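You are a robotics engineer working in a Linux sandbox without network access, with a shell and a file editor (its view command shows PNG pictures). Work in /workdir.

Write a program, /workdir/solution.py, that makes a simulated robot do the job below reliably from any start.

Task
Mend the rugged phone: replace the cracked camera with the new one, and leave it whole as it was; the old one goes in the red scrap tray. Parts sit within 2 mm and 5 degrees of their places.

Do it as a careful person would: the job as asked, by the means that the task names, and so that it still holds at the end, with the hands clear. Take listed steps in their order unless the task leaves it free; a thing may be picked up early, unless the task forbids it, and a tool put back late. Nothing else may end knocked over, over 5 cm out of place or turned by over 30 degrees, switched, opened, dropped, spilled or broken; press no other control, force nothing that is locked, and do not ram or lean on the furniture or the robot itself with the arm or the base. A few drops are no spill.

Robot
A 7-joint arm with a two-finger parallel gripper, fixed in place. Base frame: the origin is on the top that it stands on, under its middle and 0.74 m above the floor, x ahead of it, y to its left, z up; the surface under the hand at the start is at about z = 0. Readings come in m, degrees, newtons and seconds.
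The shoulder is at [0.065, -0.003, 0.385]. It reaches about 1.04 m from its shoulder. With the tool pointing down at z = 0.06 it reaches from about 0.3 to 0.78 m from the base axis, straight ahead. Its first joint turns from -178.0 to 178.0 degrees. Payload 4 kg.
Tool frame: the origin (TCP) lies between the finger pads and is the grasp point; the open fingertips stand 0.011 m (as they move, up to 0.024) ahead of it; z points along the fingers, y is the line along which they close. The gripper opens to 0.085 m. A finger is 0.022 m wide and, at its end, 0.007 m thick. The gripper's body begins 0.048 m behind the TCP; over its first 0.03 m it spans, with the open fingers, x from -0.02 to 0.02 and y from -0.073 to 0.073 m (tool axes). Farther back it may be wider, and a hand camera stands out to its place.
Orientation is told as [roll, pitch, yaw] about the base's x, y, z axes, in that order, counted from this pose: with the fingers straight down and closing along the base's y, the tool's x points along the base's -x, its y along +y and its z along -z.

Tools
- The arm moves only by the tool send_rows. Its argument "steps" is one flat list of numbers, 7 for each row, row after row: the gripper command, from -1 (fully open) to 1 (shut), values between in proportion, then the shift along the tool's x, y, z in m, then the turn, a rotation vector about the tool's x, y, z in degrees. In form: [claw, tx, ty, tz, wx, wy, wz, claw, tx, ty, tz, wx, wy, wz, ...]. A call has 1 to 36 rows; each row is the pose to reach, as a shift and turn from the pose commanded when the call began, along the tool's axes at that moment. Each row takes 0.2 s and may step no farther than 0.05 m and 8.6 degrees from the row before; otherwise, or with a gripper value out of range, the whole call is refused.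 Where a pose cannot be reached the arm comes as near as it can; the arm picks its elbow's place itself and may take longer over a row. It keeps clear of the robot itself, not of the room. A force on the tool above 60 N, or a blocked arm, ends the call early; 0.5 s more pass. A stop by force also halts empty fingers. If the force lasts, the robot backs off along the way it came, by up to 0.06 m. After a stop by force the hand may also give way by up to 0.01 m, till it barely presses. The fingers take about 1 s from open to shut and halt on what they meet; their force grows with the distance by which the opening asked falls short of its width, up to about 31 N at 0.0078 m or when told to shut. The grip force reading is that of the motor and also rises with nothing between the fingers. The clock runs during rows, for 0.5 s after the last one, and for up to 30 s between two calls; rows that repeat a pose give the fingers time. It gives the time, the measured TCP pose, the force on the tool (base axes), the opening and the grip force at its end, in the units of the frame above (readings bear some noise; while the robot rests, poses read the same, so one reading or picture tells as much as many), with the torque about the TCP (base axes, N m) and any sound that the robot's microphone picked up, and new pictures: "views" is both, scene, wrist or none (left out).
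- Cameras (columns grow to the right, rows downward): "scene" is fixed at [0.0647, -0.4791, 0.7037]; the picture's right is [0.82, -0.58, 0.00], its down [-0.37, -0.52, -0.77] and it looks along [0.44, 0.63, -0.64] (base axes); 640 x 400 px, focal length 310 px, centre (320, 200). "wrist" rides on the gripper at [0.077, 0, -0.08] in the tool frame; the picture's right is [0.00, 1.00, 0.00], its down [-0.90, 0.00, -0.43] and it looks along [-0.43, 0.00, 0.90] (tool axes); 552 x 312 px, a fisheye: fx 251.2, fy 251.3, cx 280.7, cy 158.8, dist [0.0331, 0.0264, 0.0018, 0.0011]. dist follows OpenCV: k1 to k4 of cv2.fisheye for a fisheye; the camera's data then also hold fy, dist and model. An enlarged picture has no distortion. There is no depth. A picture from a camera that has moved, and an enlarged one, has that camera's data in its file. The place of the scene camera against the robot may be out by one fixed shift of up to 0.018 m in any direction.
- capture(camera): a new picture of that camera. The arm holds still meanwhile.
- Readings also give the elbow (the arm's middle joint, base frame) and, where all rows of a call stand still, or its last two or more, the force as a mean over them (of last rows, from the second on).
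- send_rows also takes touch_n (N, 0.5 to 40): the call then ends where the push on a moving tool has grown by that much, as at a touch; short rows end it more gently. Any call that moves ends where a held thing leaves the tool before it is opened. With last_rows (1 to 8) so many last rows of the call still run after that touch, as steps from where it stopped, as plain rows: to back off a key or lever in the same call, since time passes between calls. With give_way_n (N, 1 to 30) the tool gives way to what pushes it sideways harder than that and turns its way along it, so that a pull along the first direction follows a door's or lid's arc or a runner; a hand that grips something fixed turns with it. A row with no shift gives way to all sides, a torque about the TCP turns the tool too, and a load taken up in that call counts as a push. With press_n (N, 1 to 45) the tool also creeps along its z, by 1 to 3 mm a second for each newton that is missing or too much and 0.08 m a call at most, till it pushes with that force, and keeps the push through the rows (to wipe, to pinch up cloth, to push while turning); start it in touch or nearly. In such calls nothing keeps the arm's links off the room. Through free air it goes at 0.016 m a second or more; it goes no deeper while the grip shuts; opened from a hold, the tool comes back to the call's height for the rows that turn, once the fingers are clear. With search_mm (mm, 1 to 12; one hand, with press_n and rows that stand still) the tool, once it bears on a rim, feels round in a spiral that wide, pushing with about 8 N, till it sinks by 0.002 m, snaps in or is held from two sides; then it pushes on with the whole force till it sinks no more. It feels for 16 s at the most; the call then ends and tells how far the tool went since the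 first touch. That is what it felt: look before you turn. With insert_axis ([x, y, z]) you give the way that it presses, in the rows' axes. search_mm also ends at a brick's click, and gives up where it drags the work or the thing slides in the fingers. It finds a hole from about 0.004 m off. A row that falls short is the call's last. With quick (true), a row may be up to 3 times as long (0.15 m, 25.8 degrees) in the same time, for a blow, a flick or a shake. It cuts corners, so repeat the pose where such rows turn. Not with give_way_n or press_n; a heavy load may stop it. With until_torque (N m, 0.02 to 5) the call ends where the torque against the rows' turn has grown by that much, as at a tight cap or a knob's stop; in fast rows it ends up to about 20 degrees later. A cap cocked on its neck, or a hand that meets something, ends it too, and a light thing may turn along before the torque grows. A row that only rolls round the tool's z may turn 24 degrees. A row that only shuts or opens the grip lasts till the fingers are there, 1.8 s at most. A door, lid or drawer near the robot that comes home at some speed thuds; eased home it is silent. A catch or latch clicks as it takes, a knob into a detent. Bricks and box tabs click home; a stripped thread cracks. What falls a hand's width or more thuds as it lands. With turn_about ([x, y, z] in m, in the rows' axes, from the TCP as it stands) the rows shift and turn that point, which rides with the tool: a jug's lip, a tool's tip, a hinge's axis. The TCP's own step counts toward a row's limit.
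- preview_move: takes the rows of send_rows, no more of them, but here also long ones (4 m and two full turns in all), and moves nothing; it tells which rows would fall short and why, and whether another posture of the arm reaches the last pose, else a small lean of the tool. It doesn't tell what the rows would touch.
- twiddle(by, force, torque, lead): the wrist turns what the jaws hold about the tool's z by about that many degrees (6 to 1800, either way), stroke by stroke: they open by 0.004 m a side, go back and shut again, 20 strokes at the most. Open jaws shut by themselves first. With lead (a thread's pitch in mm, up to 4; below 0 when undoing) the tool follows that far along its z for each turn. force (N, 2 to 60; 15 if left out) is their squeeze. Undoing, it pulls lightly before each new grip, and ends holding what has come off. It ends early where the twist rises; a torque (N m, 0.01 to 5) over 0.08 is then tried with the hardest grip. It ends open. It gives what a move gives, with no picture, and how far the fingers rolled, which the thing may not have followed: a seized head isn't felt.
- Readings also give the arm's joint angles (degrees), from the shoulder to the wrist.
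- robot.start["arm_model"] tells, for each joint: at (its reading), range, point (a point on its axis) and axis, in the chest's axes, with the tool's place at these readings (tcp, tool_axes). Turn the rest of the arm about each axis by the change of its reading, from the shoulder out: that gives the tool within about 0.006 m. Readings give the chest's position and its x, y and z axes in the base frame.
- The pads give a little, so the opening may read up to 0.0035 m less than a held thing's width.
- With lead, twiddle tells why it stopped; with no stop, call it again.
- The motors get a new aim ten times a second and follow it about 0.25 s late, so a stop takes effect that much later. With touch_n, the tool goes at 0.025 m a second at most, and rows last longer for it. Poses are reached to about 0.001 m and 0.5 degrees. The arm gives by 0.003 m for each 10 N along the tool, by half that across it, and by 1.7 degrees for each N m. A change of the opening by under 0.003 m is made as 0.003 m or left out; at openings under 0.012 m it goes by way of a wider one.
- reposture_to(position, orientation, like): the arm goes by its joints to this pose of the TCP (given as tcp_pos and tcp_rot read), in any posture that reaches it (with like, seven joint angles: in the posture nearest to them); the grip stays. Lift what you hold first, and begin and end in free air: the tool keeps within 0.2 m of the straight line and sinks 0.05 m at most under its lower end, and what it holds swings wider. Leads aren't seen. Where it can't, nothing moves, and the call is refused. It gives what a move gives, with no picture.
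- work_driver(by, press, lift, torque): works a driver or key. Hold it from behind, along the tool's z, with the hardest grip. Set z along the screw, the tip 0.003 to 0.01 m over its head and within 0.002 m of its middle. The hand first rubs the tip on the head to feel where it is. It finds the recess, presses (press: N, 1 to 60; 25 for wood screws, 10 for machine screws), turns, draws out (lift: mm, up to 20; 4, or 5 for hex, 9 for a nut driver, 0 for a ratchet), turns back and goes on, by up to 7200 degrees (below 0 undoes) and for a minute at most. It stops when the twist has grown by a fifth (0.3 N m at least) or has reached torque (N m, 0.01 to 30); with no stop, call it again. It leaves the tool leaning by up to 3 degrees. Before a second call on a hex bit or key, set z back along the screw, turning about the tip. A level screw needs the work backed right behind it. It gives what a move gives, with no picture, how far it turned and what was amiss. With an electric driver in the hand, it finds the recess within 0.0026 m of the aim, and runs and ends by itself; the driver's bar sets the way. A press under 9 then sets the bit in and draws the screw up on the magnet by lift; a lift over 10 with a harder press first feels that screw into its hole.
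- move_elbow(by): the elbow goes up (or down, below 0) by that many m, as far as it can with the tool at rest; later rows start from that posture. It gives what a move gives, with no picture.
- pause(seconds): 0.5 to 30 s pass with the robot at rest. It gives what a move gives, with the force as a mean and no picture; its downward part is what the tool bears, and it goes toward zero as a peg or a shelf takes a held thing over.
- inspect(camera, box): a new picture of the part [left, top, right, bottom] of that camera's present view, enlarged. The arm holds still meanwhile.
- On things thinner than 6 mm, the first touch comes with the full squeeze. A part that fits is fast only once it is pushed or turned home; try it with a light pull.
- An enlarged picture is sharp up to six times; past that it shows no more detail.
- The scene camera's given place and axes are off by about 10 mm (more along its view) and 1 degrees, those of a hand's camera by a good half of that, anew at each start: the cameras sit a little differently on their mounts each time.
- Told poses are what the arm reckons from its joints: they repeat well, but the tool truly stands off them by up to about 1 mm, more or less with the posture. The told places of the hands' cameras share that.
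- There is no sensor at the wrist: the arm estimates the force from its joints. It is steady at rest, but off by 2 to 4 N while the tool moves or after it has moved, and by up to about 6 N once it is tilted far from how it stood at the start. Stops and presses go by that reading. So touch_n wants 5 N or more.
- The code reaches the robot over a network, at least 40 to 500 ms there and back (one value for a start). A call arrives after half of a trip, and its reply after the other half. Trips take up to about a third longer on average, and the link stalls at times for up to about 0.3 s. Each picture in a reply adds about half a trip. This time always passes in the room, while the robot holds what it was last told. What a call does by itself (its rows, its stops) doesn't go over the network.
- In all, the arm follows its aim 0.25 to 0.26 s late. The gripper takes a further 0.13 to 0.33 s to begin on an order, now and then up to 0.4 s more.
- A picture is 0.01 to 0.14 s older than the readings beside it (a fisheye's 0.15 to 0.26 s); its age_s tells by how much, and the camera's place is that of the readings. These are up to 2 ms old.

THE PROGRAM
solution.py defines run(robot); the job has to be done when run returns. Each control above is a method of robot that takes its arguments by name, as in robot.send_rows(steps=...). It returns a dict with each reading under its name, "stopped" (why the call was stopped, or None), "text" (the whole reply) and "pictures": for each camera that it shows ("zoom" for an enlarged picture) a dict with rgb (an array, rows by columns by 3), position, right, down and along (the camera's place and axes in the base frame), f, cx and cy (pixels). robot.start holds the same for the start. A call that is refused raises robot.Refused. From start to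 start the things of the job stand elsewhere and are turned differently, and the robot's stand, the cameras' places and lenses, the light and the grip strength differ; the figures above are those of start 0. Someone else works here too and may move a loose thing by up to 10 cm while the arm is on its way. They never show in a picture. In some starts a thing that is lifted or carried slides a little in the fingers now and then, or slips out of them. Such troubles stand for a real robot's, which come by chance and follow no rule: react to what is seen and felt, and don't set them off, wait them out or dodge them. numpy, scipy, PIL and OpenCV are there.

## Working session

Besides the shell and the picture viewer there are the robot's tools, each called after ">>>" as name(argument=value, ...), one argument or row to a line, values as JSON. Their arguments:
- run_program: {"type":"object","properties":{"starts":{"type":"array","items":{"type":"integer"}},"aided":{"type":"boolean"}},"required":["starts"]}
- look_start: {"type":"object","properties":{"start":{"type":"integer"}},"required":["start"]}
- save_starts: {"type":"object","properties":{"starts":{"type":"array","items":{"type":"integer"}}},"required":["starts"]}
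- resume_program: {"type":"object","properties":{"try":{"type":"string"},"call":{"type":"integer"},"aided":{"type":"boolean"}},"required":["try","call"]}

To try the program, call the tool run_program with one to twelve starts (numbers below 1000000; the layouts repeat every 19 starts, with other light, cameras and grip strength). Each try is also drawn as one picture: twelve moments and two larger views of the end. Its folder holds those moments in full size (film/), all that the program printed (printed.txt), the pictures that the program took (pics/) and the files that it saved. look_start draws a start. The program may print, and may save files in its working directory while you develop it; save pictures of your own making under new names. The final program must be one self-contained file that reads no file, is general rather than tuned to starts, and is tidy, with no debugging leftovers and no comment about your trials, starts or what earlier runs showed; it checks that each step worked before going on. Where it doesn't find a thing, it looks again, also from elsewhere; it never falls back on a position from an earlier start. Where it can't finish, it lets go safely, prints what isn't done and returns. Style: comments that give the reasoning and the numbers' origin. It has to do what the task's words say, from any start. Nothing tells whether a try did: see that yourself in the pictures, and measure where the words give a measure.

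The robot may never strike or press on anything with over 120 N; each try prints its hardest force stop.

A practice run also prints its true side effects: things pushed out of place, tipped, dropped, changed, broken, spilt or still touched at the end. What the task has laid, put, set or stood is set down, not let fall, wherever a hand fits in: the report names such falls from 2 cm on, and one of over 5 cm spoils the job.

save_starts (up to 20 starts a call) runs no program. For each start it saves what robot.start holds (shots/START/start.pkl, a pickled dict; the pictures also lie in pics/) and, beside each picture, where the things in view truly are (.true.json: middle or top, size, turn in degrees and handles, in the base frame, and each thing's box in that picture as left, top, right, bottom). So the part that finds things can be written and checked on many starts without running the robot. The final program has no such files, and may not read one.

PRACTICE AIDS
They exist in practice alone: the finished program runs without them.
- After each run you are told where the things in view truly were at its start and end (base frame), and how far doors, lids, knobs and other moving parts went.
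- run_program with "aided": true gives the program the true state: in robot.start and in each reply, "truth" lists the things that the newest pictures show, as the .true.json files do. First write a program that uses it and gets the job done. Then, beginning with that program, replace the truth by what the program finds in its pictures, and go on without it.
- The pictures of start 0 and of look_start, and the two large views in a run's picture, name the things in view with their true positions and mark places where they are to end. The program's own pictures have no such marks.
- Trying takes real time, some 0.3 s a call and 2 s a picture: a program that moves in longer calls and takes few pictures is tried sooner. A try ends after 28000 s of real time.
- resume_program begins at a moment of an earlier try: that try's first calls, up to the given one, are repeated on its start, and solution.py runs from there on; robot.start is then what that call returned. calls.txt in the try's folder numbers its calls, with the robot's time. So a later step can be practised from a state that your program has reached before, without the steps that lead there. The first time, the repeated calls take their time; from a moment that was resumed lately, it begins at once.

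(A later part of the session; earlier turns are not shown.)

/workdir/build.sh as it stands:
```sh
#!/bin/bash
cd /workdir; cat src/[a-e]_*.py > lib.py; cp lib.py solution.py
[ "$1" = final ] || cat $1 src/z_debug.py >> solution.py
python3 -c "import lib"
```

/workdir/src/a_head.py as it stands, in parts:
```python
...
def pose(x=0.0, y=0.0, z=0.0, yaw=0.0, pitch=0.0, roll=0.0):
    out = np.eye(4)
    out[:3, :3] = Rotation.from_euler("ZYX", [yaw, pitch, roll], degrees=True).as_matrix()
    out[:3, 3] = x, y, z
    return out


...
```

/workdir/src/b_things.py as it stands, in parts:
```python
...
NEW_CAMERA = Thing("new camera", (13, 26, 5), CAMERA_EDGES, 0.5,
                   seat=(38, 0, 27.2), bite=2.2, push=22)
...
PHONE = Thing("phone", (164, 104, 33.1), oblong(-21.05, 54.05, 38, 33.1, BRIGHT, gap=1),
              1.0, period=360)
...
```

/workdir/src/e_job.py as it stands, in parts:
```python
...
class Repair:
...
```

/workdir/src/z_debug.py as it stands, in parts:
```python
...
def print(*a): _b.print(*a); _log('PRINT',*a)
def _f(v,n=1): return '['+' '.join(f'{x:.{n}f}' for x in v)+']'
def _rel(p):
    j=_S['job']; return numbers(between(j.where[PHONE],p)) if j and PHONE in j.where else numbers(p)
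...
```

```bash
cd /workdir && ls runs/011_start4 runs/011_start4/pics && cut -c1-190 runs/011_start4/log.txt
```

```text
runs/011_start4:
calls.txt
film
film.png
fits.pkl
log.txt
pics
printed.txt
solution.py

runs/011_start4/pics:
000_scene.json
000_scene.png
000_wrist.json
000_wrist.png
005_wrist.json
005_wrist.png
006_zoom.json
006_zoom.png
009_zoom.json
009_zoom.png
011_zoom.json
011_zoom.png
014_zoom.json
014_zoom.png
018_zoom.json
018_zoom.png
020_zoom.json
020_zoom.png
029_zoom.json
029_zoom.png
033_zoom.json
033_zoom.png
046_zoom.json
046_zoom.png
051_zoom.json
051_zoom.png
060_zoom.json
060_zoom.png
064_zoom.json
064_zoom.png
070_zoom.json
070_zoom.png
075_zoom.json
075_zoom.png
083_zoom.json
083_zoom.png
086_zoom.json
086_zoom.png
090_zoom.json
090_zoom.png
096_zoom.json
096_zoom.png
100_zoom.json
100_zoom.png
109_zoom.json
109_zoom.png
113_zoom.json
113_zoom.png
119_zoom.json
119_zoom.png
123_zoom.json
123_zoom.png
126_zoom.json
126_zoom.png
142_zoom.json
142_zoom.png
147_zoom.json
147_zoom.png
150_zoom.json
150_zoom.png
155_zoom.json
155_zoom.png
160_zoom.json
160_zoom.png
164_zoom.json
164_zoom.png
167_zoom.json
167_zoom.png
183_zoom.json
183_zoom.png
187_zoom.json
187_zoom.png
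190_zoom.json
190_zoom.png
195_zoom.json
195_zoom.png
200_zoom.json
200_zoom.png
204_zoom.json
204_zoom.png
207_zoom.json
207_zoom.png
220_zoom.json
220_zoom.png
225_zoom.json
225_zoom.png
231_zoom.json
231_zoom.png
== find_phone
1 send 3  t 1.2 [322.3 -311.3 300.4 0.0 0.0 0.0] F [0.3, 0.6, -0.7] w 85.3 j4,7 103.2 -128.2   
2 send 22  t 6.4 [475.3 -206.6 300.0 163.1 -0.1 0.2] F [-1.4, -1.2, 2.0] w 85.3 j4,7 91.2 -7.6   
3 send 18  t 10.6 [586.9 -130.6 300.2 -77.7 0.2 -0.0] F [-1.2, -0.1, 1.8] w 85.3 j4,7 73.3 86.5   
5    see cover [0.87, 0.76, 0.68] [562.43 -186.70 14.86 -72.25 -0.43 -0.01]   1.7s
== calibrate
6 send 6  t 14.5 [-20.0 0.3 169.8 -0.3 0.0 0.4] F [0.0, -0.5, 1.2] w 85.3 j4,7 87.4 87.4   
7    see cover [0.83, 0.69, 0.68] [-1.11 -0.17 16.03 0.05 -0.18 0.28]   0.1s
8 send 13  t 18.1 [0.5 -30.0 100.6 -79.8 -0.5 0.2] F [-0.4, 0.2, 0.1] w 85.3 j4,7 91.9 17.7   
9    see cover [0.83, 0.67, 0.72] [-1.71 -1.32 26.83 -0.04 0.32 0.25]   0.1s
10 send 13  t 21.6 [-10.2 -9.7 85.1 -160.1 -0.3 -0.3] F [-0.7, -1.4, 1.0] w 85.3 j4,7 90.8 -47.8   
11    see cover [0.83, 0.68, 0.68] [0.43 -0.32 27.17 0.07 0.32 -0.20]   0.1s
12 send 22  t 26.9 [0.3 -60.0 84.9 0.3 -0.1 0.1] F [1.1, 0.1, -0.1] w 85.3 j4,7 97.3 84.3   
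13 send 2  t 27.9 [0.3 -59.9 85.1 0.1 -0.2 0.1] F [1.3, 0.1, 0.1] w 85.3 j4,7 97.2 84.2   
14    see cover [0.86, 0.7, 0.7] [0.57 0.07 27.24 -0.08 -0.20 -0.20]   0.1s
15 send 4  t 29.7 [14.8 -0.2 79.7 -0.4 0.0 -0.1] F [0.4, -0.6, 2.0] w 85.3 j4,7 84.7 88.4   
16    see cover [0.86, 0.7, 0.69] [0.44 -0.55 27.06 0.00 -0.12 0.15]   0.1s
17 send 2  t 32.1 [14.7 -0.2 79.8 -0.1 0.0 0.0] F [0.6, -0.4, 2.0] w 20.0 j4,7 84.8 88.4   
18 send 3  t 33.4 [19.6 0.0 66.7 -0.1 0.0 0.0] F [-1.0, 0.5, 2.8] w 20.0 j4,7 84.0 88.8   
19 send 14 {'touch_n': 6} t 36.3 [19.7 0.0 61.2 -0.1 0.0 0.0] F [-0.6, 0.0, 2.5] w 20.0 j4,7 83.9 88.7 stopped in row 11: the force on the tool changed  
20 send 3  t 37.5 [19.6 -0.4 76.0 -0.1 0.0 0.0] F [1.5, -0.2, -0.9] w 20.0 j4,7 84.1 89.3   
mount [0.49 3.46 -10.91 0.09 -0.27 0.18] sag 0.11 phone [560.46 -183.97 0.00 -72.41 0.00 0.00]
== pick cover
21 send 2  t 39.6 [19.6 -0.5 75.7 -0.1 0.0 0.0] F [1.4, -0.2, -0.9] w 84.8 j4,7 84.1 89.3   
== find cover
22 send 4  t 41.0 [17.9 0.0 130.0 -0.1 0.0 0.0] F [-0.2, 0.0, 0.5] w 84.8 j4,7 83.6 91.5   
23    see cover [0.89, 0.76, 0.69] [-0.14 0.01 26.68 0.02 0.14 0.28]   0.7s
24 send 4  t 43.3 [-0.1 0.4 70.5 0.4 0.2 -0.2] F [0.9, -0.1, -0.3] w 84.8 j4,7 86.5 86.6   
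25 send 2  t 44.9 [0.0 0.3 70.6 0.4 0.2 -0.2] F [0.9, -0.2, -0.3] w 68.0 j4,7 86.5 86.7   
26    see cover [0.88, 0.73, 0.73] [-0.21 0.04 27.08 0.02 0.06 0.04]   0.1s
27 send 8 {'touch_n': 8} t 47.4 [-0.5 0.2 48.8 -0.2 0.2 -0.2] F [0.4, -0.9, 2.1] w 68.0 j4,7 86.4 85.4   
28 send 5  t 49.0 [0.3 -0.5 49.3 -0.1 -0.4 0.1] F [0.6, 0.3, 1.1] w 68.0 j4,7 87.3 84.6   
29 send 5  t 50.8 [-0.8 0.1 48.6 -0.1 0.1 0.2] F [0.4, 0.1, 1.9] w 68.0 j4,7 87.0 85.1   
30 send 5  t 52.5 [0.3 0.3 48.8 0.4 0.1 0.2] F [0.5, -0.4, 1.6] w 68.0 j4,7 86.8 85.8   
31 send 5  t 54.1 [-0.9 0.3 48.9 -0.1 -0.2 -0.5] F [0.4, -0.3, 2.7] w 68.0 j4,7 86.6 85.0   
32 send 5  t 55.7 [0.3 -0.1 48.9 -0.1 0.1 0.2] F [-0.6, -1.5, 2.4] w 68.0 j4,7 86.9 85.4   
33 send 5  t 57.4 [-0.6 0.1 49.2 -0.1 0.1 0.2] F [0.3, -0.8, 1.9] w 68.0 j4,7 86.9 85.4   
34 send 2  t 59.3 [-0.8 0.6 49.7 -0.1 0.2 0.0] F [2.4, 0.3, 1.7] w 58.0 j4,7 86.7 85.6  HEARD pop 
35 send 11  t 62.1 [0.0 -0.1 61.7 -0.1 0.2 -0.1] F [-0.2, -0.3, -0.9] w 58.0 j4,7 86.6 86.3   
36    see cover [0.86, 0.51, 0.5] [0.20 -1.21 39.03 0.02 0.11 -0.41] hand [0.26 -1.11 -22.66 0.10 -0.09 -0.31]  0.0s
== set_down
37 send 3  t 63.6 [-0.5 -0.5 66.9 -0.1 0.2 -0.1] F [0.0, -0.7, -0.1] w 58.0 j4,7 86.7 86.1   
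38 send 11  t 66.4 [-170.3 0.7 67.4 -0.1 0.0 0.3] F [0.0, -1.5, 0.1] w 58.0 j4,7 105.2 57.4   
39 send 6  t 68.3 [-169.9 1.1 29.9 0.0 0.0 0.3] F [0.9, 0.6, 1.7] w 58.0 j4,7 104.7 54.5   
40    see cover [0.89, 0.49, 0.5] [-169.38 0.16 7.50 0.03 -0.14 0.11] hand [0.48 -1.08 -22.38 0.01 -0.14 -0.19]  0.0s
41 send 16 {'touch_n': 6} t 71.7 [-169.8 1.3 22.4 0.0 0.1 0.3] F [-0.1, -0.4, 1.7] w 58.0 j4,7 104.5 53.8 stopped in row 13: the force on the tool changed  
== let_go
42 send 2  t 73.1 [-169.8 1.4 22.3 0.0 0.1 0.3] F [0.1, -0.4, 1.1] w 65.9 j4,7 104.4 53.8   
43 send 5  t 74.7 [-170.3 1.3 44.4 0.0 0.0 0.4] F [-0.6, -0.2, -0.8] w 65.9 j4,7 105.0 55.4   
== pick camera guard
44 send 2  t 76.4 [-170.4 1.3 44.3 0.0 0.0 0.4] F [-0.6, -0.2, -0.9] w 85.3 j4,7 105.0 55.4   
== find camera guard
45 send 5  t 78.0 [-169.8 0.8 69.1 0.0 0.0 0.4] F [1.1, 1.4, 0.4] w 85.3 j4,7 105.2 57.7   
46 send 9  t 80.5 [71.6 0.1 79.9 0.0 0.1 0.4] F [0.4, 0.2, 0.7] w 85.3 j4,7 75.8 98.0   
47    see camera guard [0.85, 0.41, 0.34] [37.97 -0.20 27.17 -0.10 0.70 0.06]   0.2s
48 send 3  t 82.0 [38.0 0.2 73.9 0.0 -0.2 -0.3] F [-0.5, -0.8, 0.6] w 85.3 j4,7 81.1 92.3   
49 send 2  t 83.7 [38.0 0.2 73.7 0.0 -0.2 -0.3] F [-0.5, -0.8, 0.5] w 44.0 j4,7 81.1 92.4   
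50    see camera guard [0.8, 0.53, 0.24] [37.71 -0.08 26.94 -0.02 0.16 0.15]   0.1s
51 send 8 {'touch_n': 8} t 86.2 [37.6 0.1 51.8 0.0 0.4 -0.2] F [0.6, -0.4, 2.6] w 44.0 j4,7 80.7 92.3   
52 send 5  t 87.8 [37.9 -0.3 52.6 0.0 -0.3 0.2] F [0.1, 0.3, 1.6] w 44.0 j4,7 81.6 91.4   
53 send 2  t 89.5 [37.9 0.5 53.0 0.0 -0.3 0.3] F [2.3, 0.9, 1.3] w 33.6 j4,7 81.7 91.4  HEARD pop 
54 send 11  t 92.3 [37.9 -0.1 64.4 0.0 -0.3 0.2] F [0.7, -0.2, -0.5] w 33.6 j4,7 81.7 91.9   
55    see camera guard [0.77, 0.5, 0.38] [39.32 -1.28 36.51 -0.07 -0.97 0.40] hand [1.30 -1.28 -27.88 -0.08 -0.67 0.20]  0.0s
== set_down
56 send 3  t 93.8 [37.7 0.4 72.9 0.0 -0.3 0.2] F [0.9, -0.1, -1.2] w 33.6 j4,7 81.7 92.2   
57 send 9  t 96.2 [-46.2 -109.2 73.4 0.0 0.7 -0.3] F [1.1, 0.2, 0.4] w 33.6 j4,7 110.2 76.1   
58 send 6  t 98.0 [-46.0 -108.3 40.6 0.0 0.7 -0.3] F [0.4, -0.4, 2.1] w 33.6 j4,7 109.9 73.1   
59    see camera guard [0.84, 0.45, 0.32] [-44.96 -109.30 12.58 0.05 -0.26 -0.25] hand [1.43 -0.85 -28.00 0.03 -0.96 0.05]  0.1s
60 send 16 {'touch_n': 6} t 101.7 [-46.2 -108.4 31.1 0.0 0.7 -0.3] F [-0.2, -1.5, 2.6] w 33.6 j4,7 109.7 72.2 stopped in row 14: the force on the tool changed  
== let_go
61 send 2  t 103.1 [-46.2 -108.4 31.1 0.0 0.7 -0.3] F [0.0, -1.6, 1.8] w 42.0 j4,7 109.7 72.2   
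62 send 5  t 104.7 [-46.0 -108.4 53.0 0.0 0.7 -0.3] F [0.4, -1.0, -0.8] w 42.0 j4,7 110.0 74.5   
== find scrap tray
63 send 4  t 106.2 [-45.6 -108.0 68.9 0.0 0.7 -0.3] F [-0.4, 0.3, -0.7] w 42.0 j4,7 110.0 76.3   
64 send 6  t 108.0 [49.6 -151.0 130.1 0.1 0.0 0.1] F [0.5, 1.2, 0.1] w 42.0 j4,7 101.4 97.8   
65    see scrap tray [0.62, 0.5, 0.51] [41.14 -149.12 1.03 1.42 6.54 2.29]   0.1s
== pick cracked camera
66 send 2  t 110.1 [49.9 -151.1 130.1 0.1 0.0 0.0] F [0.2, 0.8, 0.5] w 85.3 j4,7 101.4 97.8   
== find cracked camera
67 send 7  t 112.1 [72.7 0.4 80.1 0.1 0.0 0.0] F [-1.3, 0.2, 1.1] w 85.3 j4,7 75.3 98.5   
68    see cracked camera [0.75, 0.38, 0.33] [39.27 -0.38 26.99 0.05 -10.88 0.32]   0.1s
69 send 3  t 113.7 [38.9 -0.2 75.5 0.1 0.0 0.1] F [0.7, -1.7, 0.8] w 85.3 j4,7 81.2 93.1   
70 send 2  t 115.5 [38.9 -0.2 75.2 -0.3 0.0 0.1] F [1.0, -1.3, 0.7] w 36.4 j4,7 81.2 92.8   
71    see cracked camera [0.88, 0.19, 0.26] [38.01 -0.21 27.01 -0.03 -0.18 0.01]   0.1s
72 send 8 {'touch_n': 8} t 118.0 [37.8 -0.1 53.0 0.2 0.0 0.1] F [0.7, -0.3, 2.2] w 36.4 j4,7 81.2 92.5   
73 send 5  t 119.6 [38.2 -0.1 52.9 -0.3 0.0 0.1] F [-0.5, -0.2, 1.9] w 36.4 j4,7 81.2 92.1   
74 send 2  t 121.2 [38.1 0.3 53.1 -0.2 0.0 0.1] F [0.8, -0.2, 1.5] w 26.0 j4,7 81.2 92.1  HEARD pop 
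75 send 11  t 124.1 [38.3 0.5 65.6 -0.3 0.0 0.1] F [0.5, -0.6, 0.2] w 26.0 j4,7 81.2 92.6   
76    see cracked camera [0.72, 0.23, 0.22] [37.99 -0.73 39.24 -0.22 -0.27 0.33] hand [-0.28 -1.28 -26.34 0.06 -0.27 0.23]  0.0s
== set_down
77 send 3  t 125.6 [38.2 0.1 71.3 -0.3 0.0 0.1] F [0.1, 0.0, 0.9] w 26.0 j4,7 81.3 92.8   
78 send 10  t 128.2 [40.9 -148.5 71.7 -0.2 0.5 -0.4] F [1.6, 0.0, 0.9] w 26.0 j4,7 102.6 92.7   
79 send 5  t 129.8 [40.1 -148.7 42.5 0.3 -0.1 -0.1] F [-0.7, -0.3, 1.8] w 26.0 j4,7 103.3 89.8   
80    see cracked camera [0.72, 0.24, 0.22] [40.11 -149.91 16.60 0.42 -0.09 0.26] hand [-0.01 -1.15 -25.89 0.11 0.01 0.36]  0.0s
81 send 16 {'touch_n': 6} t 133.2 [40.8 -148.5 35.2 0.3 -0.1 -0.1] F [0.0, -0.4, 2.5] w 26.0 j4,7 103.1 89.4 stopped in row 12: the force on the tool changed  
== let_go
82 send 2  t 134.4 [40.7 -148.6 35.1 0.3 -0.1 -0.1] F [0.1, -0.8, 1.7] w 34.0 j4,7 103.1 89.4   
83 send 5  t 136.0 [41.1 -148.7 57.0 0.3 -0.1 -0.1] F [0.5, 1.1, -0.6] w 34.0 j4,7 103.3 91.3   
== pick new camera
84 send 2  t 137.9 [41.0 -148.7 56.8 0.3 -0.1 -0.1] F [0.5, 1.2, -0.6] w 85.3 j4,7 103.3 91.3   
== find new camera
85 send 4  t 139.3 [40.7 -148.8 69.5 0.3 -0.1 -0.1] F [-0.6, -0.2, 0.0] w 85.3 j4,7 103.4 92.2   
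86 send 10  t 141.9 [74.5 104.6 79.4 -0.2 0.1 -0.2] F [0.1, 0.2, 0.2] w 85.3 j4,7 50.7 104.1   
87    see new camera [0.83, 0.47, 0.38] [45.48 105.06 14.25 0.03 0.76 0.05]   0.1s
88 send 3  t 143.5 [45.7 104.8 69.2 0.2 0.0 0.3] F [-0.2, -0.5, 0.4] w 85.3 j4,7 57.4 99.5   
89 send 3  t 144.7 [46.2 105.2 62.2 -0.3 0.1 -0.2] F [-0.5, -0.8, 0.9] w 85.3 j4,7 56.3 99.4   
90 send 2  t 146.7 [46.2 105.3 62.2 -0.3 0.1 -0.2] F [-0.5, -0.7, 0.9] w 36.4 j4,7 56.3 99.4   
91    see new camera [0.9, 0.15] [44.69 104.88 14.04 0.03 -0.00 0.15]   0.0s
92 send 8 {'touch_n': 8} t 149.2 [44.6 105.2 39.7 0.2 0.1 -0.1] F [0.6, -0.2, 2.8] w 36.4 j4,7 56.4 99.5   
93 send 5  t 150.8 [44.3 105.0 39.5 0.2 0.1 -0.1] F [-0.3, 0.2, 3.0] w 36.4 j4,7 56.5 99.4   
94 send 2  t 152.3 [44.6 104.8 40.2 0.2 0.0 0.3] F [-0.4, 0.2, 2.2] w 26.0 j4,7 57.4 99.1   
95 send 11  t 155.1 [44.6 104.6 52.3 0.2 0.0 0.3] F [-0.1, -0.5, 0.5] w 26.0 j4,7 57.5 99.3   
96    see new camera [0.74, 0.19] [45.39 103.72 26.60 0.61 -0.06 0.02] hand [0.75 -1.06 -25.68 0.40 -0.06 -0.28]  0.0s
== insert new camera
97 send 4  t 156.7 [44.4 104.9 70.3 0.2 0.0 0.3] F [-0.4, 1.0, -0.3] w 26.0 j4,7 57.7 99.5   
98 send 8  t 159.0 [36.8 0.9 71.1 -0.7 -0.1 0.2] F [1.0, 0.3, 1.7] w 26.0 j4,7 81.6 91.9   
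99    see phone [0.88, 0.11, 0.44] [-0.32 -0.37 -0.29 0.01 0.08 0.02]  abs [560.01 -183.78 -0.29 -72.40 0.08 0.02] 0.1s
100 send 3  t 160.5 [36.9 1.3 71.2 -0.2 -0.2 0.2] F [1.2, 0.5, 1.5] w 26.0 j4,7 81.6 92.4   
101 send 3  t 161.7 [37.2 0.7 62.4 -0.2 0.3 0.3] F [0.6, -0.1, 2.6] w 26.0 j4,7 81.4 92.7   
102    see new camera [0.7, 0.21, 0.2] [37.92 -0.33 36.97 0.10 0.21 -0.12] hand [0.88 -1.13 -25.45 0.30 -0.11 -0.40]  0.0s
103 send 5  t 163.6 [37.0 0.8 60.7 -0.7 0.3 0.3] F [0.5, -0.7, 1.7] w 26.0 j4,7 81.3 92.3   
104 send 5  t 165.2 [37.3 1.1 60.6 -0.2 -0.4 0.7] F [0.5, -0.7, 1.3] w 26.0 j4,7 82.1 91.9   
105 send 5  t 166.9 [37.9 1.3 61.1 -0.2 0.3 0.3] F [-1.1, -0.8, 1.7] w 26.0 j4,7 81.1 92.9   
106 send 5  t 168.5 [36.8 0.7 60.2 -0.2 0.3 0.3] F [-0.9, -1.2, 2.3] w 26.0 j4,7 81.4 92.7   
107 send 5  t 170.2 [37.0 0.4 60.3 -0.6 -0.1 0.3] F [0.3, -0.4, 2.4] w 26.0 j4,7 81.7 92.0   
108 send 5  t 171.8 [37.2 1.3 61.1 -0.1 -0.2 0.8] F [0.2, 0.7, 2.2] w 26.0 j4,7 82.1 92.3   
109 send 5  t 173.4 [37.5 1.0 54.9 -0.6 0.4 0.4] F [1.0, 0.0, 3.0] w 26.0 j4,7 81.2 92.6   
110 send 5  t 175.1 [37.4 1.1 55.1 -0.1 -0.1 0.3] F [0.8, 0.1, 2.2] w 26.0 j4,7 81.4 92.5   
111 send 5  t 176.7 [37.1 1.1 55.3 -0.1 0.3 0.4] F [-0.2, -0.7, 1.5] w 26.0 j4,7 81.3 93.0   
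112 send 5  t 178.3 [37.0 1.0 54.8 -0.6 -0.1 0.3] F [0.1, -0.6, 1.3] w 26.0 j4,7 81.7 92.0   
113 send 5  t 180.0 [37.4 0.7 55.1 -0.1 0.3 0.5] F [-0.6, 0.7, 1.9] w 26.0 j4,7 81.3 93.1   
114 send 5  t 181.6 [37.0 1.0 54.7 -0.5 0.0 0.4] F [0.9, -0.4, 1.8] w 26.0 j4,7 81.5 91.9   
115 send 10 {'touch_n': 5} t 183.3 [37.2 1.5 54.4 -0.5 0.0 0.4] F [0.6, -0.1, 2.1] w 26.0 j4,7 81.4 92.0 stopped in row 5: the force on the tool changed   
116    see new camera [0.73, 0.19, 0.17] [38.12 0.51 29.01 -0.12 0.15 0.10] hand [0.89 -1.15 -25.41 0.38 0.12 -0.28]  0.0s
117 send 20 {'touch_n': 22} t 187.1 [37.4 1.2 52.9 -0.4 -0.2 0.3] F [0.8, -0.7, 1.6] w 26.0 j4,7 81.5 91.8 stopped in row 15: the force on the tool changed HEARD snap 
== let_go
118 send 2  t 188.5 [37.0 1.3 52.8 -0.4 -0.2 0.3] F [1.3, -0.7, 0.7] w 34.0 j4,7 81.5 91.8   
119 send 5  t 190.1 [36.4 1.1 74.6 -0.4 -0.2 0.3] F [0.6, -0.3, -0.8] w 34.0 j4,7 81.7 92.5   
120    see new camera [0.85, 0.25, 0.17] [38.24 0.39 27.49 -0.17 -0.31 0.15]   0.0s
== pick camera guard
121 send 2  t 192.2 [36.4 1.1 74.4 -0.4 -0.2 0.2] F [0.5, -0.2, -0.9] w 85.3 j4,7 81.7 92.5   
== find camera guard
122 send 6  t 194.1 [-19.1 -109.3 80.2 0.0 0.1 0.4] F [1.1, -1.6, 0.3] w 85.3 j4,7 107.5 82.3   
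123    see camera guard [0.89, 0.3, 0.32] [-46.40 -108.85 4.97 -0.07 0.80 0.32]   0.2s
124 send 3  t 195.7 [-45.8 -109.1 69.1 0.0 -0.2 -0.2] F [-1.0, -1.1, 1.0] w 85.3 j4,7 110.9 75.7   
125 send 4  t 197.1 [-46.9 -109.0 51.8 0.0 -0.2 -0.3] F [1.2, 0.0, 1.7] w 85.3 j4,7 110.9 73.8   
126 send 2  t 198.9 [-47.1 -108.7 52.0 0.1 0.1 -0.1] F [1.1, -0.3, 0.5] w 44.0 j4,7 110.8 74.4   
127    see camera guard [0.8, 0.24, 0.82] [-46.29 -109.22 5.04 -0.21 0.14 0.04]   0.0s
128 send 8 {'touch_n': 8} t 201.4 [-46.1 -108.9 30.3 -0.4 0.1 -0.1] F [1.6, -0.4, 1.5] w 44.0 j4,7 110.4 71.8   
129 send 5  t 203.1 [-46.0 -109.4 30.1 -0.4 -0.4 0.1] F [1.1, 0.3, 2.0] w 44.0 j4,7 111.0 70.5   
130 send 2  t 204.5 [-46.0 -109.6 30.2 -0.4 -0.4 0.1] F [0.8, 0.2, 2.5] w 33.6 j4,7 111.1 70.5   
131 send 11  t 207.3 [-45.9 -109.2 42.1 -0.4 -0.4 0.1] F [0.8, -0.3, -0.6] w 33.6 j4,7 111.2 71.6   
132    see camera guard [0.76, 0.53, 0.58] [-44.99 -110.44 14.92 -0.36 -1.23 0.49] hand [0.75 -1.23 -27.14 0.04 -0.85 0.40]  0.0s
== insert camera guard
133 send 6  t 209.4 [-46.3 -109.4 71.8 -0.4 -0.4 0.1] F [0.1, 0.1, 0.4] w 33.6 j4,7 111.4 75.0   
134 send 9  t 211.8 [37.7 1.0 72.7 -0.1 0.6 -0.1] F [-0.5, 0.6, 0.6] w 33.6 j4,7 80.5 94.0   
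135    see phone [0.91, 0.53, 0.1] [0.20 0.13 0.06 0.00 0.02 0.04]  abs [560.19 -183.92 -0.23 -72.40 0.10 0.06] 0.0s
136 send 3  t 213.3 [37.6 2.0 72.7 -0.1 1.2 -0.6] F [0.0, 0.4, 1.4] w 33.6 j4,7 79.4 94.9   
137 send 3  t 214.5 [37.7 1.9 64.4 0.4 0.7 -0.7] F [0.8, 0.4, 2.1] w 33.6 j4,7 79.8 94.5   
138    see camera guard [0.68, 0.35, 0.23] [38.21 0.28 37.34 0.32 0.73 -0.47] hand [0.83 -1.35 -27.05 -0.08 0.02 0.19]  0.0s
139 send 5  t 216.4 [36.8 0.3 62.2 -0.1 0.0 0.1] F [1.1, 0.5, 2.2] w 33.6 j4,7 81.6 92.7   
140 send 5  t 218.0 [38.0 1.5 62.2 -0.2 0.1 -0.3] F [1.8, -0.6, 1.3] w 33.6 j4,7 80.6 93.3   
141 send 5  t 219.6 [36.4 1.9 62.8 0.4 0.1 -0.3] F [0.6, -0.3, 2.4] w 33.6 j4,7 80.7 93.6   
142 send 5  t 221.3 [37.8 1.2 61.9 -0.1 -0.3 -0.1] F [1.6, 0.3, 2.6] w 33.6 j4,7 81.4 92.7   
143 send 5  t 222.9 [36.7 1.6 62.2 0.3 0.0 -0.2] F [0.6, 0.0, 2.4] w 33.6 j4,7 81.0 93.5   
144 send 5  t 224.5 [37.0 1.5 61.8 -0.2 0.0 -0.2] F [-0.4, -0.5, 2.8] w 33.6 j4,7 80.9 93.1   
145 send 5  t 226.2 [37.1 1.8 57.6 0.3 0.0 -0.2] F [0.3, -1.0, 2.7] w 33.6 j4,7 80.8 93.5   
146 send 5  t 227.8 [37.6 0.7 56.9 0.3 0.0 -0.2] F [1.0, -1.0, 2.8] w 33.6 j4,7 80.9 93.6   
147 send 5  t 229.4 [36.8 1.4 56.5 -0.2 0.0 -0.2] F [1.4, 0.1, 2.3] w 33.6 j4,7 81.0 93.0   
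148 send 5  t 231.1 [37.3 1.5 56.5 -0.2 0.0 -0.3] F [0.8, -0.1, 1.5] w 33.6 j4,7 80.8 92.6   
149 send 5  t 232.7 [37.1 1.6 57.0 0.3 0.0 -0.3] F [0.3, -0.3, 1.6] w 33.6 j4,7 80.8 93.1   
150 send 5  t 234.3 [37.1 1.6 56.7 0.3 0.0 -0.3] F [0.5, -0.7, 1.3] w 33.6 j4,7 80.8 93.1   
151 send 10 {'touch_n': 5} t 236.6 [38.1 1.4 53.4 0.4 -0.2 -0.4] F [0.3, -1.9, 2.0] w 33.6 j4,7 80.8 92.9 stopped in row 8: the force on the tool changed   
152    see camera guard [0.76, 0.82, 0.52] [39.13 0.25 26.47 0.28 -1.25 -0.07] hand [0.95 -0.98 -26.91 -0.12 -1.06 0.28]  0.0s
153 send 20 {'touch_n': 24} t 240.8 [38.6 1.6 51.0 0.4 -0.5 -0.5] F [1.7, -2.9, 2.2] w 33.6 j4,7 80.8 92.7 stopped in row 17: the force on the tool changed HEARD snap 
== let_go
154 send 2  t 242.2 [37.5 1.9 50.9 0.4 0.0 -0.3] F [1.4, -0.2, 1.4] w 42.0 j4,7 80.6 93.2   
155 send 5  t 243.8 [37.4 1.4 72.8 0.4 -0.1 -0.3] F [0.6, 0.1, 0.1] w 42.0 j4,7 80.9 94.0   
156    see camera guard [0.86, 0.53, 0.84] [37.86 0.34 27.09 0.40 0.08 -0.05]   0.0s
== pick cover
157 send 2  t 245.7 [37.4 1.3 72.5 0.4 0.0 -0.3] F [0.7, 0.1, 0.1] w 85.3 j4,7 80.9 94.0   
== find cover
158 send 8  t 247.9 [-161.1 2.0 129.5 -0.2 -0.2 -0.2] F [0.4, -0.9, 1.6] w 85.3 j4,7 103.3 65.8   
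159    see cover [0.84, 0.69, 0.68] [-169.31 0.96 -0.41 -0.01 -0.09 0.01]   0.5s
160 send 4  t 250.0 [-169.5 1.3 68.7 -0.2 -0.2 -0.2] F [0.7, 0.3, 1.7] w 85.3 j4,7 104.8 59.9   
161 send 5  t 251.7 [-169.4 1.0 43.6 0.3 -0.3 0.2] F [1.2, 0.8, 1.8] w 85.3 j4,7 105.1 57.1   
162 send 2  t 253.1 [-169.4 1.0 43.5 0.3 -0.3 0.2] F [1.2, 0.8, 1.8] w 68.5 j4,7 105.1 57.1   
163    see cover [0.91, 0.68, 0.73] [-169.36 0.60 -0.29 -0.02 -0.08 -0.05]   0.1s
164 send 8 {'touch_n': 8} t 255.6 [-169.0 0.6 21.4 -0.2 -0.2 -0.2] F [0.8, 0.6, 2.5] w 68.5 j4,7 104.2 55.6   
165 send 5  t 257.2 [-169.6 0.6 21.7 -0.3 0.3 -0.1] F [1.2, 0.3, 1.9] w 68.5 j4,7 104.2 56.2   
166 send 2  t 258.9 [-169.5 1.0 21.9 0.1 0.3 -0.1] F [0.8, 0.9, 4.6] w 58.0 j4,7 104.1 56.6   
167 send 11  t 261.9 [-169.9 0.6 33.1 0.1 0.3 -0.1] F [1.3, -0.2, -1.5] w 58.0 j4,7 104.5 57.4   
168    see cover [0.82, 0.5] [-169.62 -0.72 10.99 0.06 -0.11 0.03] hand [0.35 -1.31 -22.14 -0.04 -0.42 0.09]  0.0s
== insert cover
169 send 6  t 264.1 [-170.3 0.4 67.1 0.1 0.3 -0.1] F [1.7, 0.1, -0.5] w 58.0 j4,7 104.9 60.3   
170 send 12  t 267.1 [0.0 -64.0 67.6 0.1 0.3 -0.1] F [0.9, 1.5, 1.1] w 58.0 j4,7 97.6 86.7   
171    see phone [0.93, 0.56, 0.15] [0.07 0.33 0.34 0.07 -0.03 0.07]  abs [560.52 -183.90 0.11 -72.33 0.07 0.12] 0.1s
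172 send 6  t 269.2 [-0.1 1.3 67.1 0.0 0.3 -0.1] F [-0.3, -0.6, 0.9] w 58.0 j4,7 86.4 88.2   
173 send 3  t 270.5 [0.0 1.4 59.4 0.0 0.3 -0.1] F [-0.1, -0.1, 1.8] w 58.0 j4,7 86.3 87.9   
174    see cover [0.9, 0.48, 0.49] [0.42 0.34 37.45 0.01 -0.07 -0.05] hand [0.51 -1.05 -21.93 -0.02 -0.40 0.07]  0.0s
175 send 5  t 272.3 [0.1 1.4 56.7 0.0 0.3 -0.1] F [-0.1, -0.1, 1.7] w 58.0 j4,7 86.3 87.8   
176 send 5  t 273.9 [-0.6 0.7 56.9 0.0 0.8 -0.0] F [0.2, -0.7, 1.9] w 58.0 j4,7 86.3 88.4   
177 send 5  t 275.6 [-0.3 1.6 57.0 0.0 0.3 -0.1] F [1.3, -0.9, 1.3] w 58.0 j4,7 86.3 87.9   
178 send 5  t 277.2 [-0.4 1.0 56.8 0.0 0.3 -0.1] F [1.9, -0.6, 2.2] w 58.0 j4,7 86.5 87.9   
179 send 5  t 278.8 [-0.2 0.8 52.7 0.0 0.3 -0.1] F [1.9, -1.3, 2.2] w 58.0 j4,7 86.4 87.8   
180 send 5  t 280.5 [-1.0 1.2 53.6 0.0 0.3 -0.1] F [1.2, 0.3, 1.7] w 58.0 j4,7 86.5 87.7   
181 send 5  t 282.1 [-0.0 1.1 53.0 0.0 0.3 -0.1] F [0.5, 0.5, 0.8] w 58.0 j4,7 86.4 87.9   
182 send 5  t 283.7 [-0.5 1.5 52.9 0.0 0.7 0.5] F [0.6, -0.6, 2.0] w 58.0 j4,7 86.7 88.1   
183 send 5  t 285.4 [0.0 0.7 53.2 0.0 0.3 -0.1] F [1.0, 0.6, 0.2] w 58.0 j4,7 86.4 87.5   
184 send 5  t 287.0 [-1.0 1.2 52.7 0.0 0.3 -0.1] F [0.3, -0.9, 1.8] w 58.0 j4,7 86.5 87.4   
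185 send 10 {'touch_n': 5} t 288.8 [-0.6 1.2 50.2 0.0 0.3 -0.1] F [1.2, 0.1, 2.3] w 58.0 j4,7 86.4 87.4 stopped in row 6: the force on the tool changed   
186    see cover [0.89, 0.49, 0.5] [-0.26 -0.13 28.00 -0.00 -0.05 -0.07] hand [0.51 -1.30 -22.18 -0.04 -0.38 0.06]  0.0s
187 send 20 {'touch_n': 10} t 291.2 [-0.3 1.6 50.3 0.0 0.3 -0.1] F [1.0, 0.4, 2.8] w 58.0 j4,7 86.2 87.6 stopped in row 8: the force on the tool changed   
== let_go
188 send 2  t 292.4 [-1.6 0.9 50.2 0.0 0.3 -0.1] F [1.4, -0.2, 1.0] w 65.9 j4,7 86.5 87.3   
189 send 5  t 294.0 [-1.9 1.3 72.1 0.0 0.3 -0.1] F [-0.8, -0.3, -1.1] w 65.9 j4,7 86.7 88.3   
190    see cover [0.86, 0.7, 0.74] [-0.38 0.02 28.03 -0.07 -0.03 -0.07]   0.1s
191 send 2  t 296.1 [-1.9 1.2 71.8 0.0 0.3 -0.1] F [-0.8, -0.3, -1.2] w 25.2 j4,7 86.7 88.3   
192 send 3  t 297.4 [0.1 -0.3 65.9 -0.5 -0.2 -0.3] F [0.8, 0.3, 0.6] w 25.2 j4,7 86.9 87.3   
193 send 30 {'touch_n': 36} t 303.2 [0.9 0.9 60.8 -0.5 -0.3 -0.4] F [-0.5, -0.1, 4.9] w 24.4 j4,7 86.5 87.3 stopped in row 26: the force on the tool changed HEARD snap 
194 send 3  t 304.4 [0.7 0.4 79.4 -0.5 0.1 -0.1] F [0.8, 0.4, 0.3] w 24.4 j4,7 86.6 88.6   
195 send 2  t 306.4 [0.6 -0.1 79.4 -0.5 0.1 -0.1] F [1.9, 0.1, 0.8] w 85.3 j4,7 86.7 88.6   
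196    see cover [0.91, 0.7, 0.68] [0.18 0.44 26.91 -0.07 -0.12 -0.07]   0.1s
197 send 5  t 308.4 [0.1 0.5 159.8 -0.5 0.1 -0.1] F [0.7, 0.6, -0.1] w 85.3 j4,7 85.1 92.5   
```

```bash
cd /workdir && grep -n "" runs/011_start6/log.txt | cut -c1-190 | tail -n 48; tail -n 5 runs/011_start6/calls.txt | cut -c1-600; grep -E "see|mount" runs/011_start5/log.txt | cut -c1-170
```

```text
101:84 send 10  t 128.4 [75.0 104.6 78.0 -0.1 0.1 -0.4] F [0.5, -0.3, -0.3] w 85.2 j4,7 34.8 115.3   
102:85    see new camera [0.83, 0.41, 0.49] [44.31 104.75 13.43 0.04 0.22 0.11]   0.1s
103:86 send 3  t 129.8 [44.6 104.7 69.5 0.2 -0.3 -0.0] F [1.0, 1.5, -0.3] w 85.2 j4,7 42.4 112.9   
104:87 send 3  t 131.0 [44.6 104.9 61.1 -0.1 0.2 0.1] F [0.1, 1.0, -0.9] w 85.2 j4,7 41.8 112.9   
105:88 send 2  t 132.7 [44.6 104.9 61.2 -0.1 0.2 0.1] F [0.0, 1.0, -0.9] w 35.5 j4,7 41.8 112.9   
106:89    see new camera [0.89, 0.17] [44.41 104.74 13.85 0.03 -0.27 0.10]   0.0s
107:90 send 8 {'touch_n': 8} t 135.1 [44.4 104.7 39.5 -0.1 0.2 0.1] F [1.3, 0.9, 1.6] w 35.5 j4,7 41.4 112.9   
108:91 send 5  t 136.6 [43.9 104.8 39.9 0.2 -0.0 -0.2] F [0.1, 1.0, 0.9] w 35.5 j4,7 41.3 112.9   
109:92 send 5  t 138.2 [44.4 104.4 40.2 0.2 -0.0 -0.2] F [0.3, 1.8, -0.5] w 35.5 j4,7 41.3 112.9   
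110:93 send 2  t 139.8 [44.8 104.8 40.9 0.2 -0.4 0.2] F [0.9, 1.8, 1.2] w 25.9 j4,7 42.3 112.7   
111:94 send 11  t 142.6 [44.8 104.5 52.0 0.2 -0.4 0.2] F [1.6, -0.9, -0.3] w 25.9 j4,7 42.6 112.7   
112:95    see new camera [0.8, 0.17] [44.51 105.60 25.23 0.04 -0.58 0.20] hand [-0.46 1.03 -26.74 -0.15 -0.18 -0.00]  0.0s
113:== insert new camera
114:96 send 4  t 144.1 [44.6 104.6 71.8 0.2 -0.1 0.0] F [-0.5, -0.4, -0.4] w 25.9 j4,7 42.1 112.8   
115:97 send 8  t 146.2 [38.4 -0.7 72.2 -0.3 0.2 -0.1] F [1.1, 0.4, 0.4] w 25.9 j4,7 73.9 115.2   
116:98    see phone [0.92, 0.13, 0.09] [-0.35 0.00 -0.29 0.03 -0.00 0.04]  abs [569.95 262.08 -0.29 -38.67 -0.00 0.04] 0.1s
117:99 send 3  t 147.6 [38.8 -0.9 72.0 0.2 -0.1 0.2] F [1.1, 0.9, 0.4] w 25.9 j4,7 74.6 115.4   
118:100 send 3  t 148.7 [38.2 -0.9 63.4 0.2 0.2 -0.1] F [-0.2, 1.1, 0.6] w 25.9 j4,7 73.9 115.5   
119:101    see new camera [0.78, 0.18, 0.2] [37.48 0.14 36.55 0.06 -0.12 -0.10] hand [-0.62 1.08 -26.81 -0.11 -0.32 0.04]  0.0s
120:102 send 5  t 150.5 [38.8 -1.7 62.1 0.2 0.6 0.3] F [0.2, 0.8, 0.0] w 25.9 j4,7 74.2 115.9   
121:103 send 5  t 152.1 [38.4 -0.5 62.3 0.2 0.2 -0.1] F [0.6, 0.7, 0.0] w 25.9 j4,7 73.8 115.4   
122:104 send 5  t 153.6 [39.1 -1.4 61.5 0.2 0.2 -0.1] F [0.7, 0.1, 0.3] w 25.9 j4,7 73.9 115.5   
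123:105 send 5  t 155.2 [38.7 -0.9 62.5 0.2 0.2 -0.1] F [-0.2, 1.6, 0.4] w 25.9 j4,7 73.8 115.3   
124:106 send 5  t 156.8 [38.7 -1.4 55.9 0.2 0.6 0.2] F [-0.8, 1.7, 0.6] w 25.9 j4,7 74.1 115.7   
125:107 send 5  t 158.1 [38.7 -0.6 57.0 0.2 0.2 -0.2] F [-0.1, 0.3, 0.4] w 0.0 j4,7 73.8 115.2 stopped in row 5: the held thing left the tool;   
126:Traceback (most recent call last):
127:  File "solution.py", line 742, in run
128:    try: _run(_Spy(robot))
129:         ~~~~^^^^^^^^^^^^^
130:  File "solution.py", line 702, in run
131:    Repair(robot).mend()
132:    ~~~~~~~~~~~~~~~~~~^^
133:  File "solution.py", line 697, in mend
134:    self.insert(part)
135:    ~~~~~~~~~~~^^^^^^
136:  File "solution.py", line 734, in g
137:    _log('==',name,*[x.name for x in a if isinstance(x,Thing)]); r=f(self,*a,**k)
138:                                                                   ~^^^^^^^^^^^^^
139:  File "solution.py", line 666, in insert
140:    arm.settle(raised(self.hand_for(self.seat(part)), 4 if part is COVER else 2.5), 0.15)
141:    ~~~~~~~~~~^^^^^^^^^^^^^^^^^^^^^^^^^^^^^^^^^^^^^^^^^^^^^^^^^^^^^^^^^^^^^^^^^^^^^^^^^^^
142:  File "solution.py", line 449, in settle
143:    self.follow([raised(goal, h) for h in (4, 4, 2, 0, 0)])
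144:    ~~~~~~~~~~~^^^^^^^^^^^^^^^^^^^^^^^^^^^^^^^^^^^^^^^^^^^^
145:  File "solution.py", line 416, in follow
146:    raise Setback("the part slipped out of the fingers")
147:<run_path>.Setback: the part slipped out of the fingers
148:
103 152.1 s send_rows
104 153.6 s send_rows
105 155.2 s send_rows
106 156.8 s send_rows
107 158.1 s send_rows
4    see cover [0.99, 0.81, 0.82] [236.55 544.16 29.74 0.07 -1.04 0.06]   1.6s
6    see cover [0.91, 0.77, 0.78] [-2.65 -0.86 30.00 0.11 -0.76 -0.06]   0.1s
8    see cover [0.93, 0.79, 0.79] [-1.81 5.18 27.15 -0.10 0.41 -0.06]   0.1s
10    see cover [0.94, 0.78, 0.78] [0.81 -0.74 26.97 0.04 0.03 -0.28]   0.1s
13    see cover [0.94, 0.78, 0.77] [0.70 -0.22 27.30 0.00 -0.05 -0.02]   0.1s
15    see cover [0.97, 0.76, 0.76] [-0.03 -0.06 26.79 0.02 -0.34 0.13]   0.1s
mount [3.61 1.64 2.80 0.22 -0.02 0.80] sag 0.03 phone [233.45 546.72 0.00 -0.07 0.00 0.00]
22    see cover [0.96, 0.76, 0.74] [-0.16 0.27 26.90 0.00 0.44 -0.04]   0.5s
25    see cover [0.96, 0.79, 0.77] [-0.09 0.02 27.01 0.02 0.02 0.08]   0.1s
33    see cover [0.9, 0.56, 0.57] [-0.34 0.32 38.42 0.04 0.06 0.23] hand [-0.55 0.56 -21.76 0.18 -0.04 0.53]  0.0s
37    see cover [0.88, 0.56, 0.57] [-169.20 0.39 7.98 0.00 0.09 0.11] hand [-0.11 0.56 -21.79 0.14 -0.01 0.51]  0.1s
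44    see camera guard [0.89, 0.32, 0.41] [37.84 0.17 27.47 0.06 0.41 0.17]   0.2s
47    see camera guard [0.95, 0.51, 0.43] [38.01 0.16 27.18 0.02 -0.15 0.05]   0.1s
53    see camera guard [0.77, 0.61, 0.5] [39.10 0.21 38.02 -0.01 -2.28 0.15] hand [1.01 0.34 -26.66 -0.17 -2.18 0.05]  0.1s
57    see camera guard [0.85, 0.24, 0.39] [-44.89 -109.88 12.56 -0.06 1.22 -0.00] hand [1.32 0.28 -26.98 -0.14 -1.08 0.20]  0.1s
63    see scrap tray [0.75, 0.49, 0.47] [41.47 -150.40 0.97 -1.48 6.42 -2.28]   0.1s
66    see cracked camera [0.88, 0.47, 0.39] [38.99 -0.01 27.19 -0.15 -9.72 -0.18]   0.1s
69    see cracked camera [0.93, 0.22, 0.3] [38.05 0.17 27.40 0.05 -0.19 0.15]   0.1s
74    see cracked camera [0.8, 0.3, 0.23] [37.85 0.75 39.26 0.00 -0.07 0.28] hand [-0.05 0.43 -26.01 -0.16 -0.17 0.08]  0.1s
78    see cracked camera [0.82, 0.26, 0.28] [40.31 -150.11 15.96 0.00 0.08 0.25] hand [-0.33 0.47 -25.91 -0.16 -0.12 0.05]  0.0s
85    see new camera [0.93, 0.44, 0.55] [44.96 105.45 14.16 -0.04 0.79 0.17]   0.2s
89    see new camera [0.94, 0.17] [44.95 105.06 14.14 -0.04 -0.02 0.14]   0.0s
94    see new camera [0.76, 0.18, 0.21] [44.79 105.17 25.65 -0.11 -0.17 0.38] hand [0.16 0.62 -25.92 -0.28 -0.17 0.78]  0.0s
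97    see phone [0.95, 0.11, 0.61] [-0.14 0.31 0.04 0.02 0.04 0.00]  abs [233.31 547.03 0.04 -0.04 0.04 0.00] 0.1s
100    see new camera [0.77, 0.17, 0.21] [37.73 -0.82 37.73 -0.06 -0.14 0.15] hand [-0.18 0.39 -25.63 -0.11 -0.19 0.85]  0.0s
107    see new camera [0.77, 0.19, 0.21] [38.05 0.34 28.74 0.03 -0.09 0.24] hand [-0.17 0.50 -25.72 -0.01 -0.14 1.04]  0.0s
111    see new camera [0.9, 0.23, 0.17] [38.03 0.13 27.15 0.04 -0.18 0.18]   0.0s
114    see camera guard [0.93, 0.31, 0.44] [-46.24 -109.98 4.79 -0.06 0.95 0.33]   0.2s
118    see camera guard [0.91, 0.9, 0.51] [-46.38 -110.41 4.77 -0.03 0.14 0.17]   0.1s
123    see camera guard [0.84, 0.37, 0.32] [-44.96 -109.60 15.39 -0.00 -1.05 0.93] hand [1.63 0.28 -26.72 -0.04 -0.91 0.53]  0.0s
126    see phone [0.93, 0.59, 0.1] [0.19 -0.07 -0.13 0.02 0.03 0.02]  abs [233.51 546.96 -0.09 -0.02 0.07 0.02] 0.1s
129    see camera guard [0.8, 0.39, 0.27] [37.34 -0.22 37.31 0.05 0.22 -0.98] hand [1.51 0.19 -26.77 0.01 -0.81 -0.36]  0.0s
138    see camera guard [0.88, 0.29, 0.23] [38.80 0.31 27.04 -0.04 -0.32 0.46] hand [1.51 0.60 -26.85 -0.06 -1.25 0.18]  0.0s
142    see camera guard [0.95, 0.62, 0.91] [37.93 0.69 27.24 -0.08 -0.10 -0.03]   0.0s
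145    see cover [0.97, 0.79, 0.77] [-169.55 0.86 -0.36 -0.11 -0.01 0.17]   0.4s
149    see cover [0.93, 0.78, 0.79] [-169.37 0.64 0.01 -0.10 -0.02 0.11]   0.1s
156    see cover [0.89, 0.57, 0.57] [-168.79 0.89 11.97 -0.21 -0.02 0.09] hand [0.04 0.43 -22.17 -0.03 -0.25 -0.09]  0.0s
159    see phone [0.97, 0.14, 0.52] [-0.17 0.69 -0.10 0.09 0.04 0.09]  abs [233.34 547.64 -0.19 0.07 0.11 0.11] 0.1s
162    see cover [0.91, 0.58, 0.57] [-0.12 0.43 36.76 0.23 -0.04 0.06] hand [-0.19 0.42 -22.40 -0.01 -0.22 -0.03]  0.0s
171    see cover [0.91, 0.55, 0.56] [-0.15 0.02 28.39 -0.13 0.38 0.16] hand [-0.18 0.29 -22.27 -0.07 -0.21 -0.02]  0.1s
175    see cover [0.96, 0.78, 0.56] [0.13 0.32 28.32 -0.12 -0.08 -0.04]   0.1s
181    see cover [0.97, 0.78, 0.78] [0.21 0.44 27.33 -0.02 -0.08 -0.01]   0.1s
```

View /workdir/runs/011_start6/film.png

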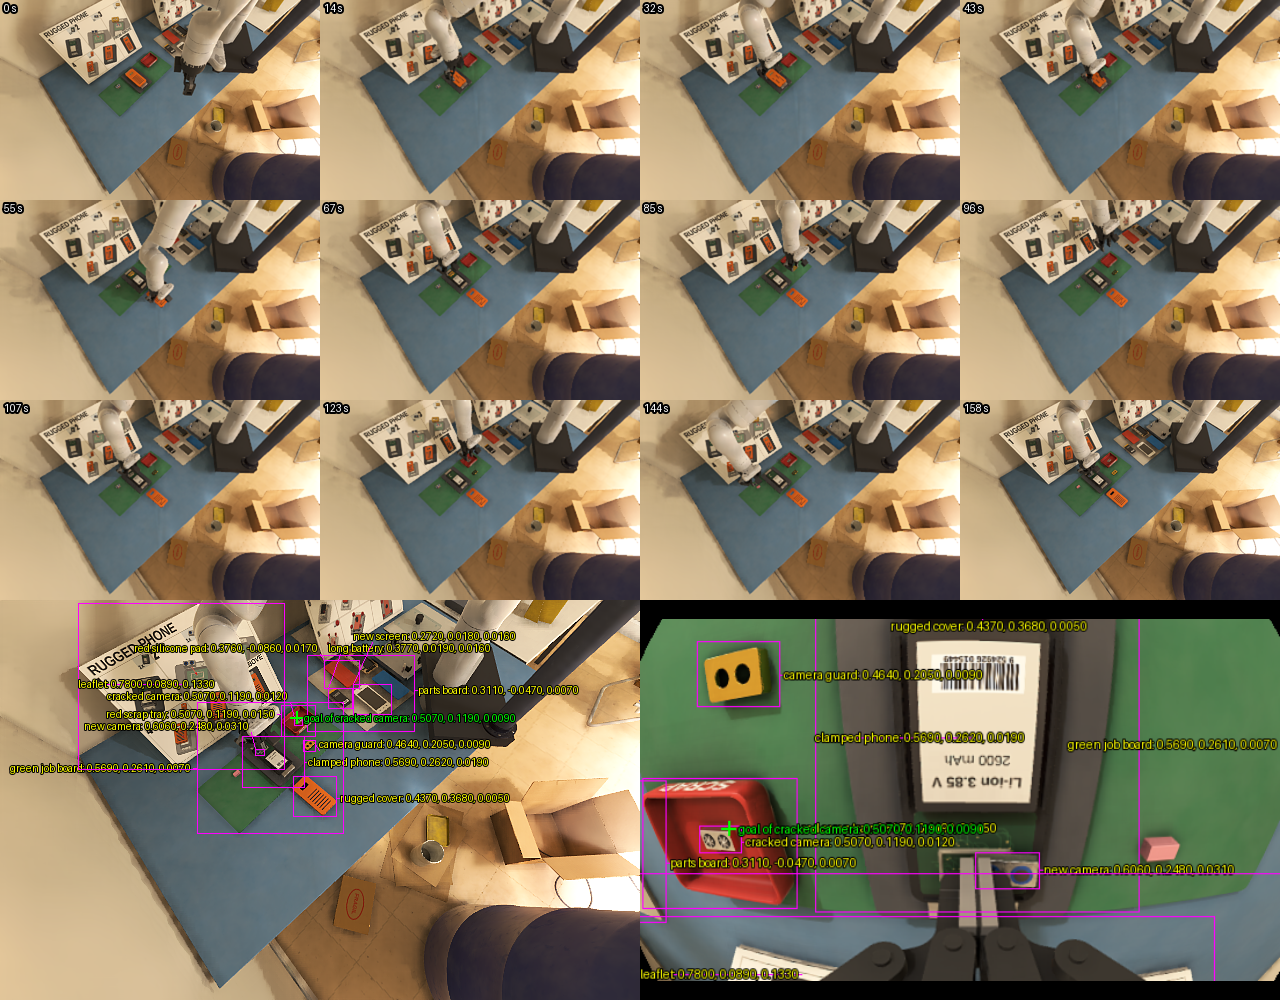

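```bash
cd /workdir && sed -n 98,104p runs/011_start4/calls.txt && cat > x1.py <<'EOF'

def run(robot):
    rep=robot.capture(camera="wrist"); robot.start={**robot.start,'pictures':rep['pictures']}
    import pickle
    if 'arm_model' not in robot.start: robot.start['arm_model']=pickle.load(open('/workdir/shots/4/start.pkl','rb'))['arm_model']
    j=Repair(robot); arm=j.arm; _S['job']=j
    arm.mount=pose(0.49,3.46,-10.91,0.09,-0.27,0.18); arm.sag=0.11; arm.opening=0
    j.where[PHONE]=pose(560.01,-183.78,0,-72.40); j.held=NEW_CAMERA; j.in_hand=pose(0.88,-1.13,-25.45,0.30,-0.11,-0.40)
    def rows(lst):
        st=[]
        for x,y,z in lst: st+=[1,-x/1e3,y/1e3,-z/1e3,0,0,0]
        arm.reading=robot.send_rows(steps=st); print(lst[-1],_f(_rel(arm.hand),2))
    for i in range(5): rows([(0,0,h) for h in (4,4,2,0,0)])
    for i in range(5): rows([(0.2,0,h) for h in (4,4,2,0,0)])
    for i in range(5): rows([(0,-0.2,h) for h in (4,4,2,0,0)])
    for i in range(3): rows([(0,0,0)]*2)
    for i in range(6): rows([(-0.3,0,0)]*2)
    for i in range(4): rows([(0,0,-1.2)]*2)
EOF
./build.sh x1.py
```

```text
98 159.0 s send_rows
99 159.1 s inspect
100 160.5 s send_rows
101 161.7 s send_rows
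102 161.9 s inspect
103 163.6 s send_rows
104 165.2 s send_rows
```

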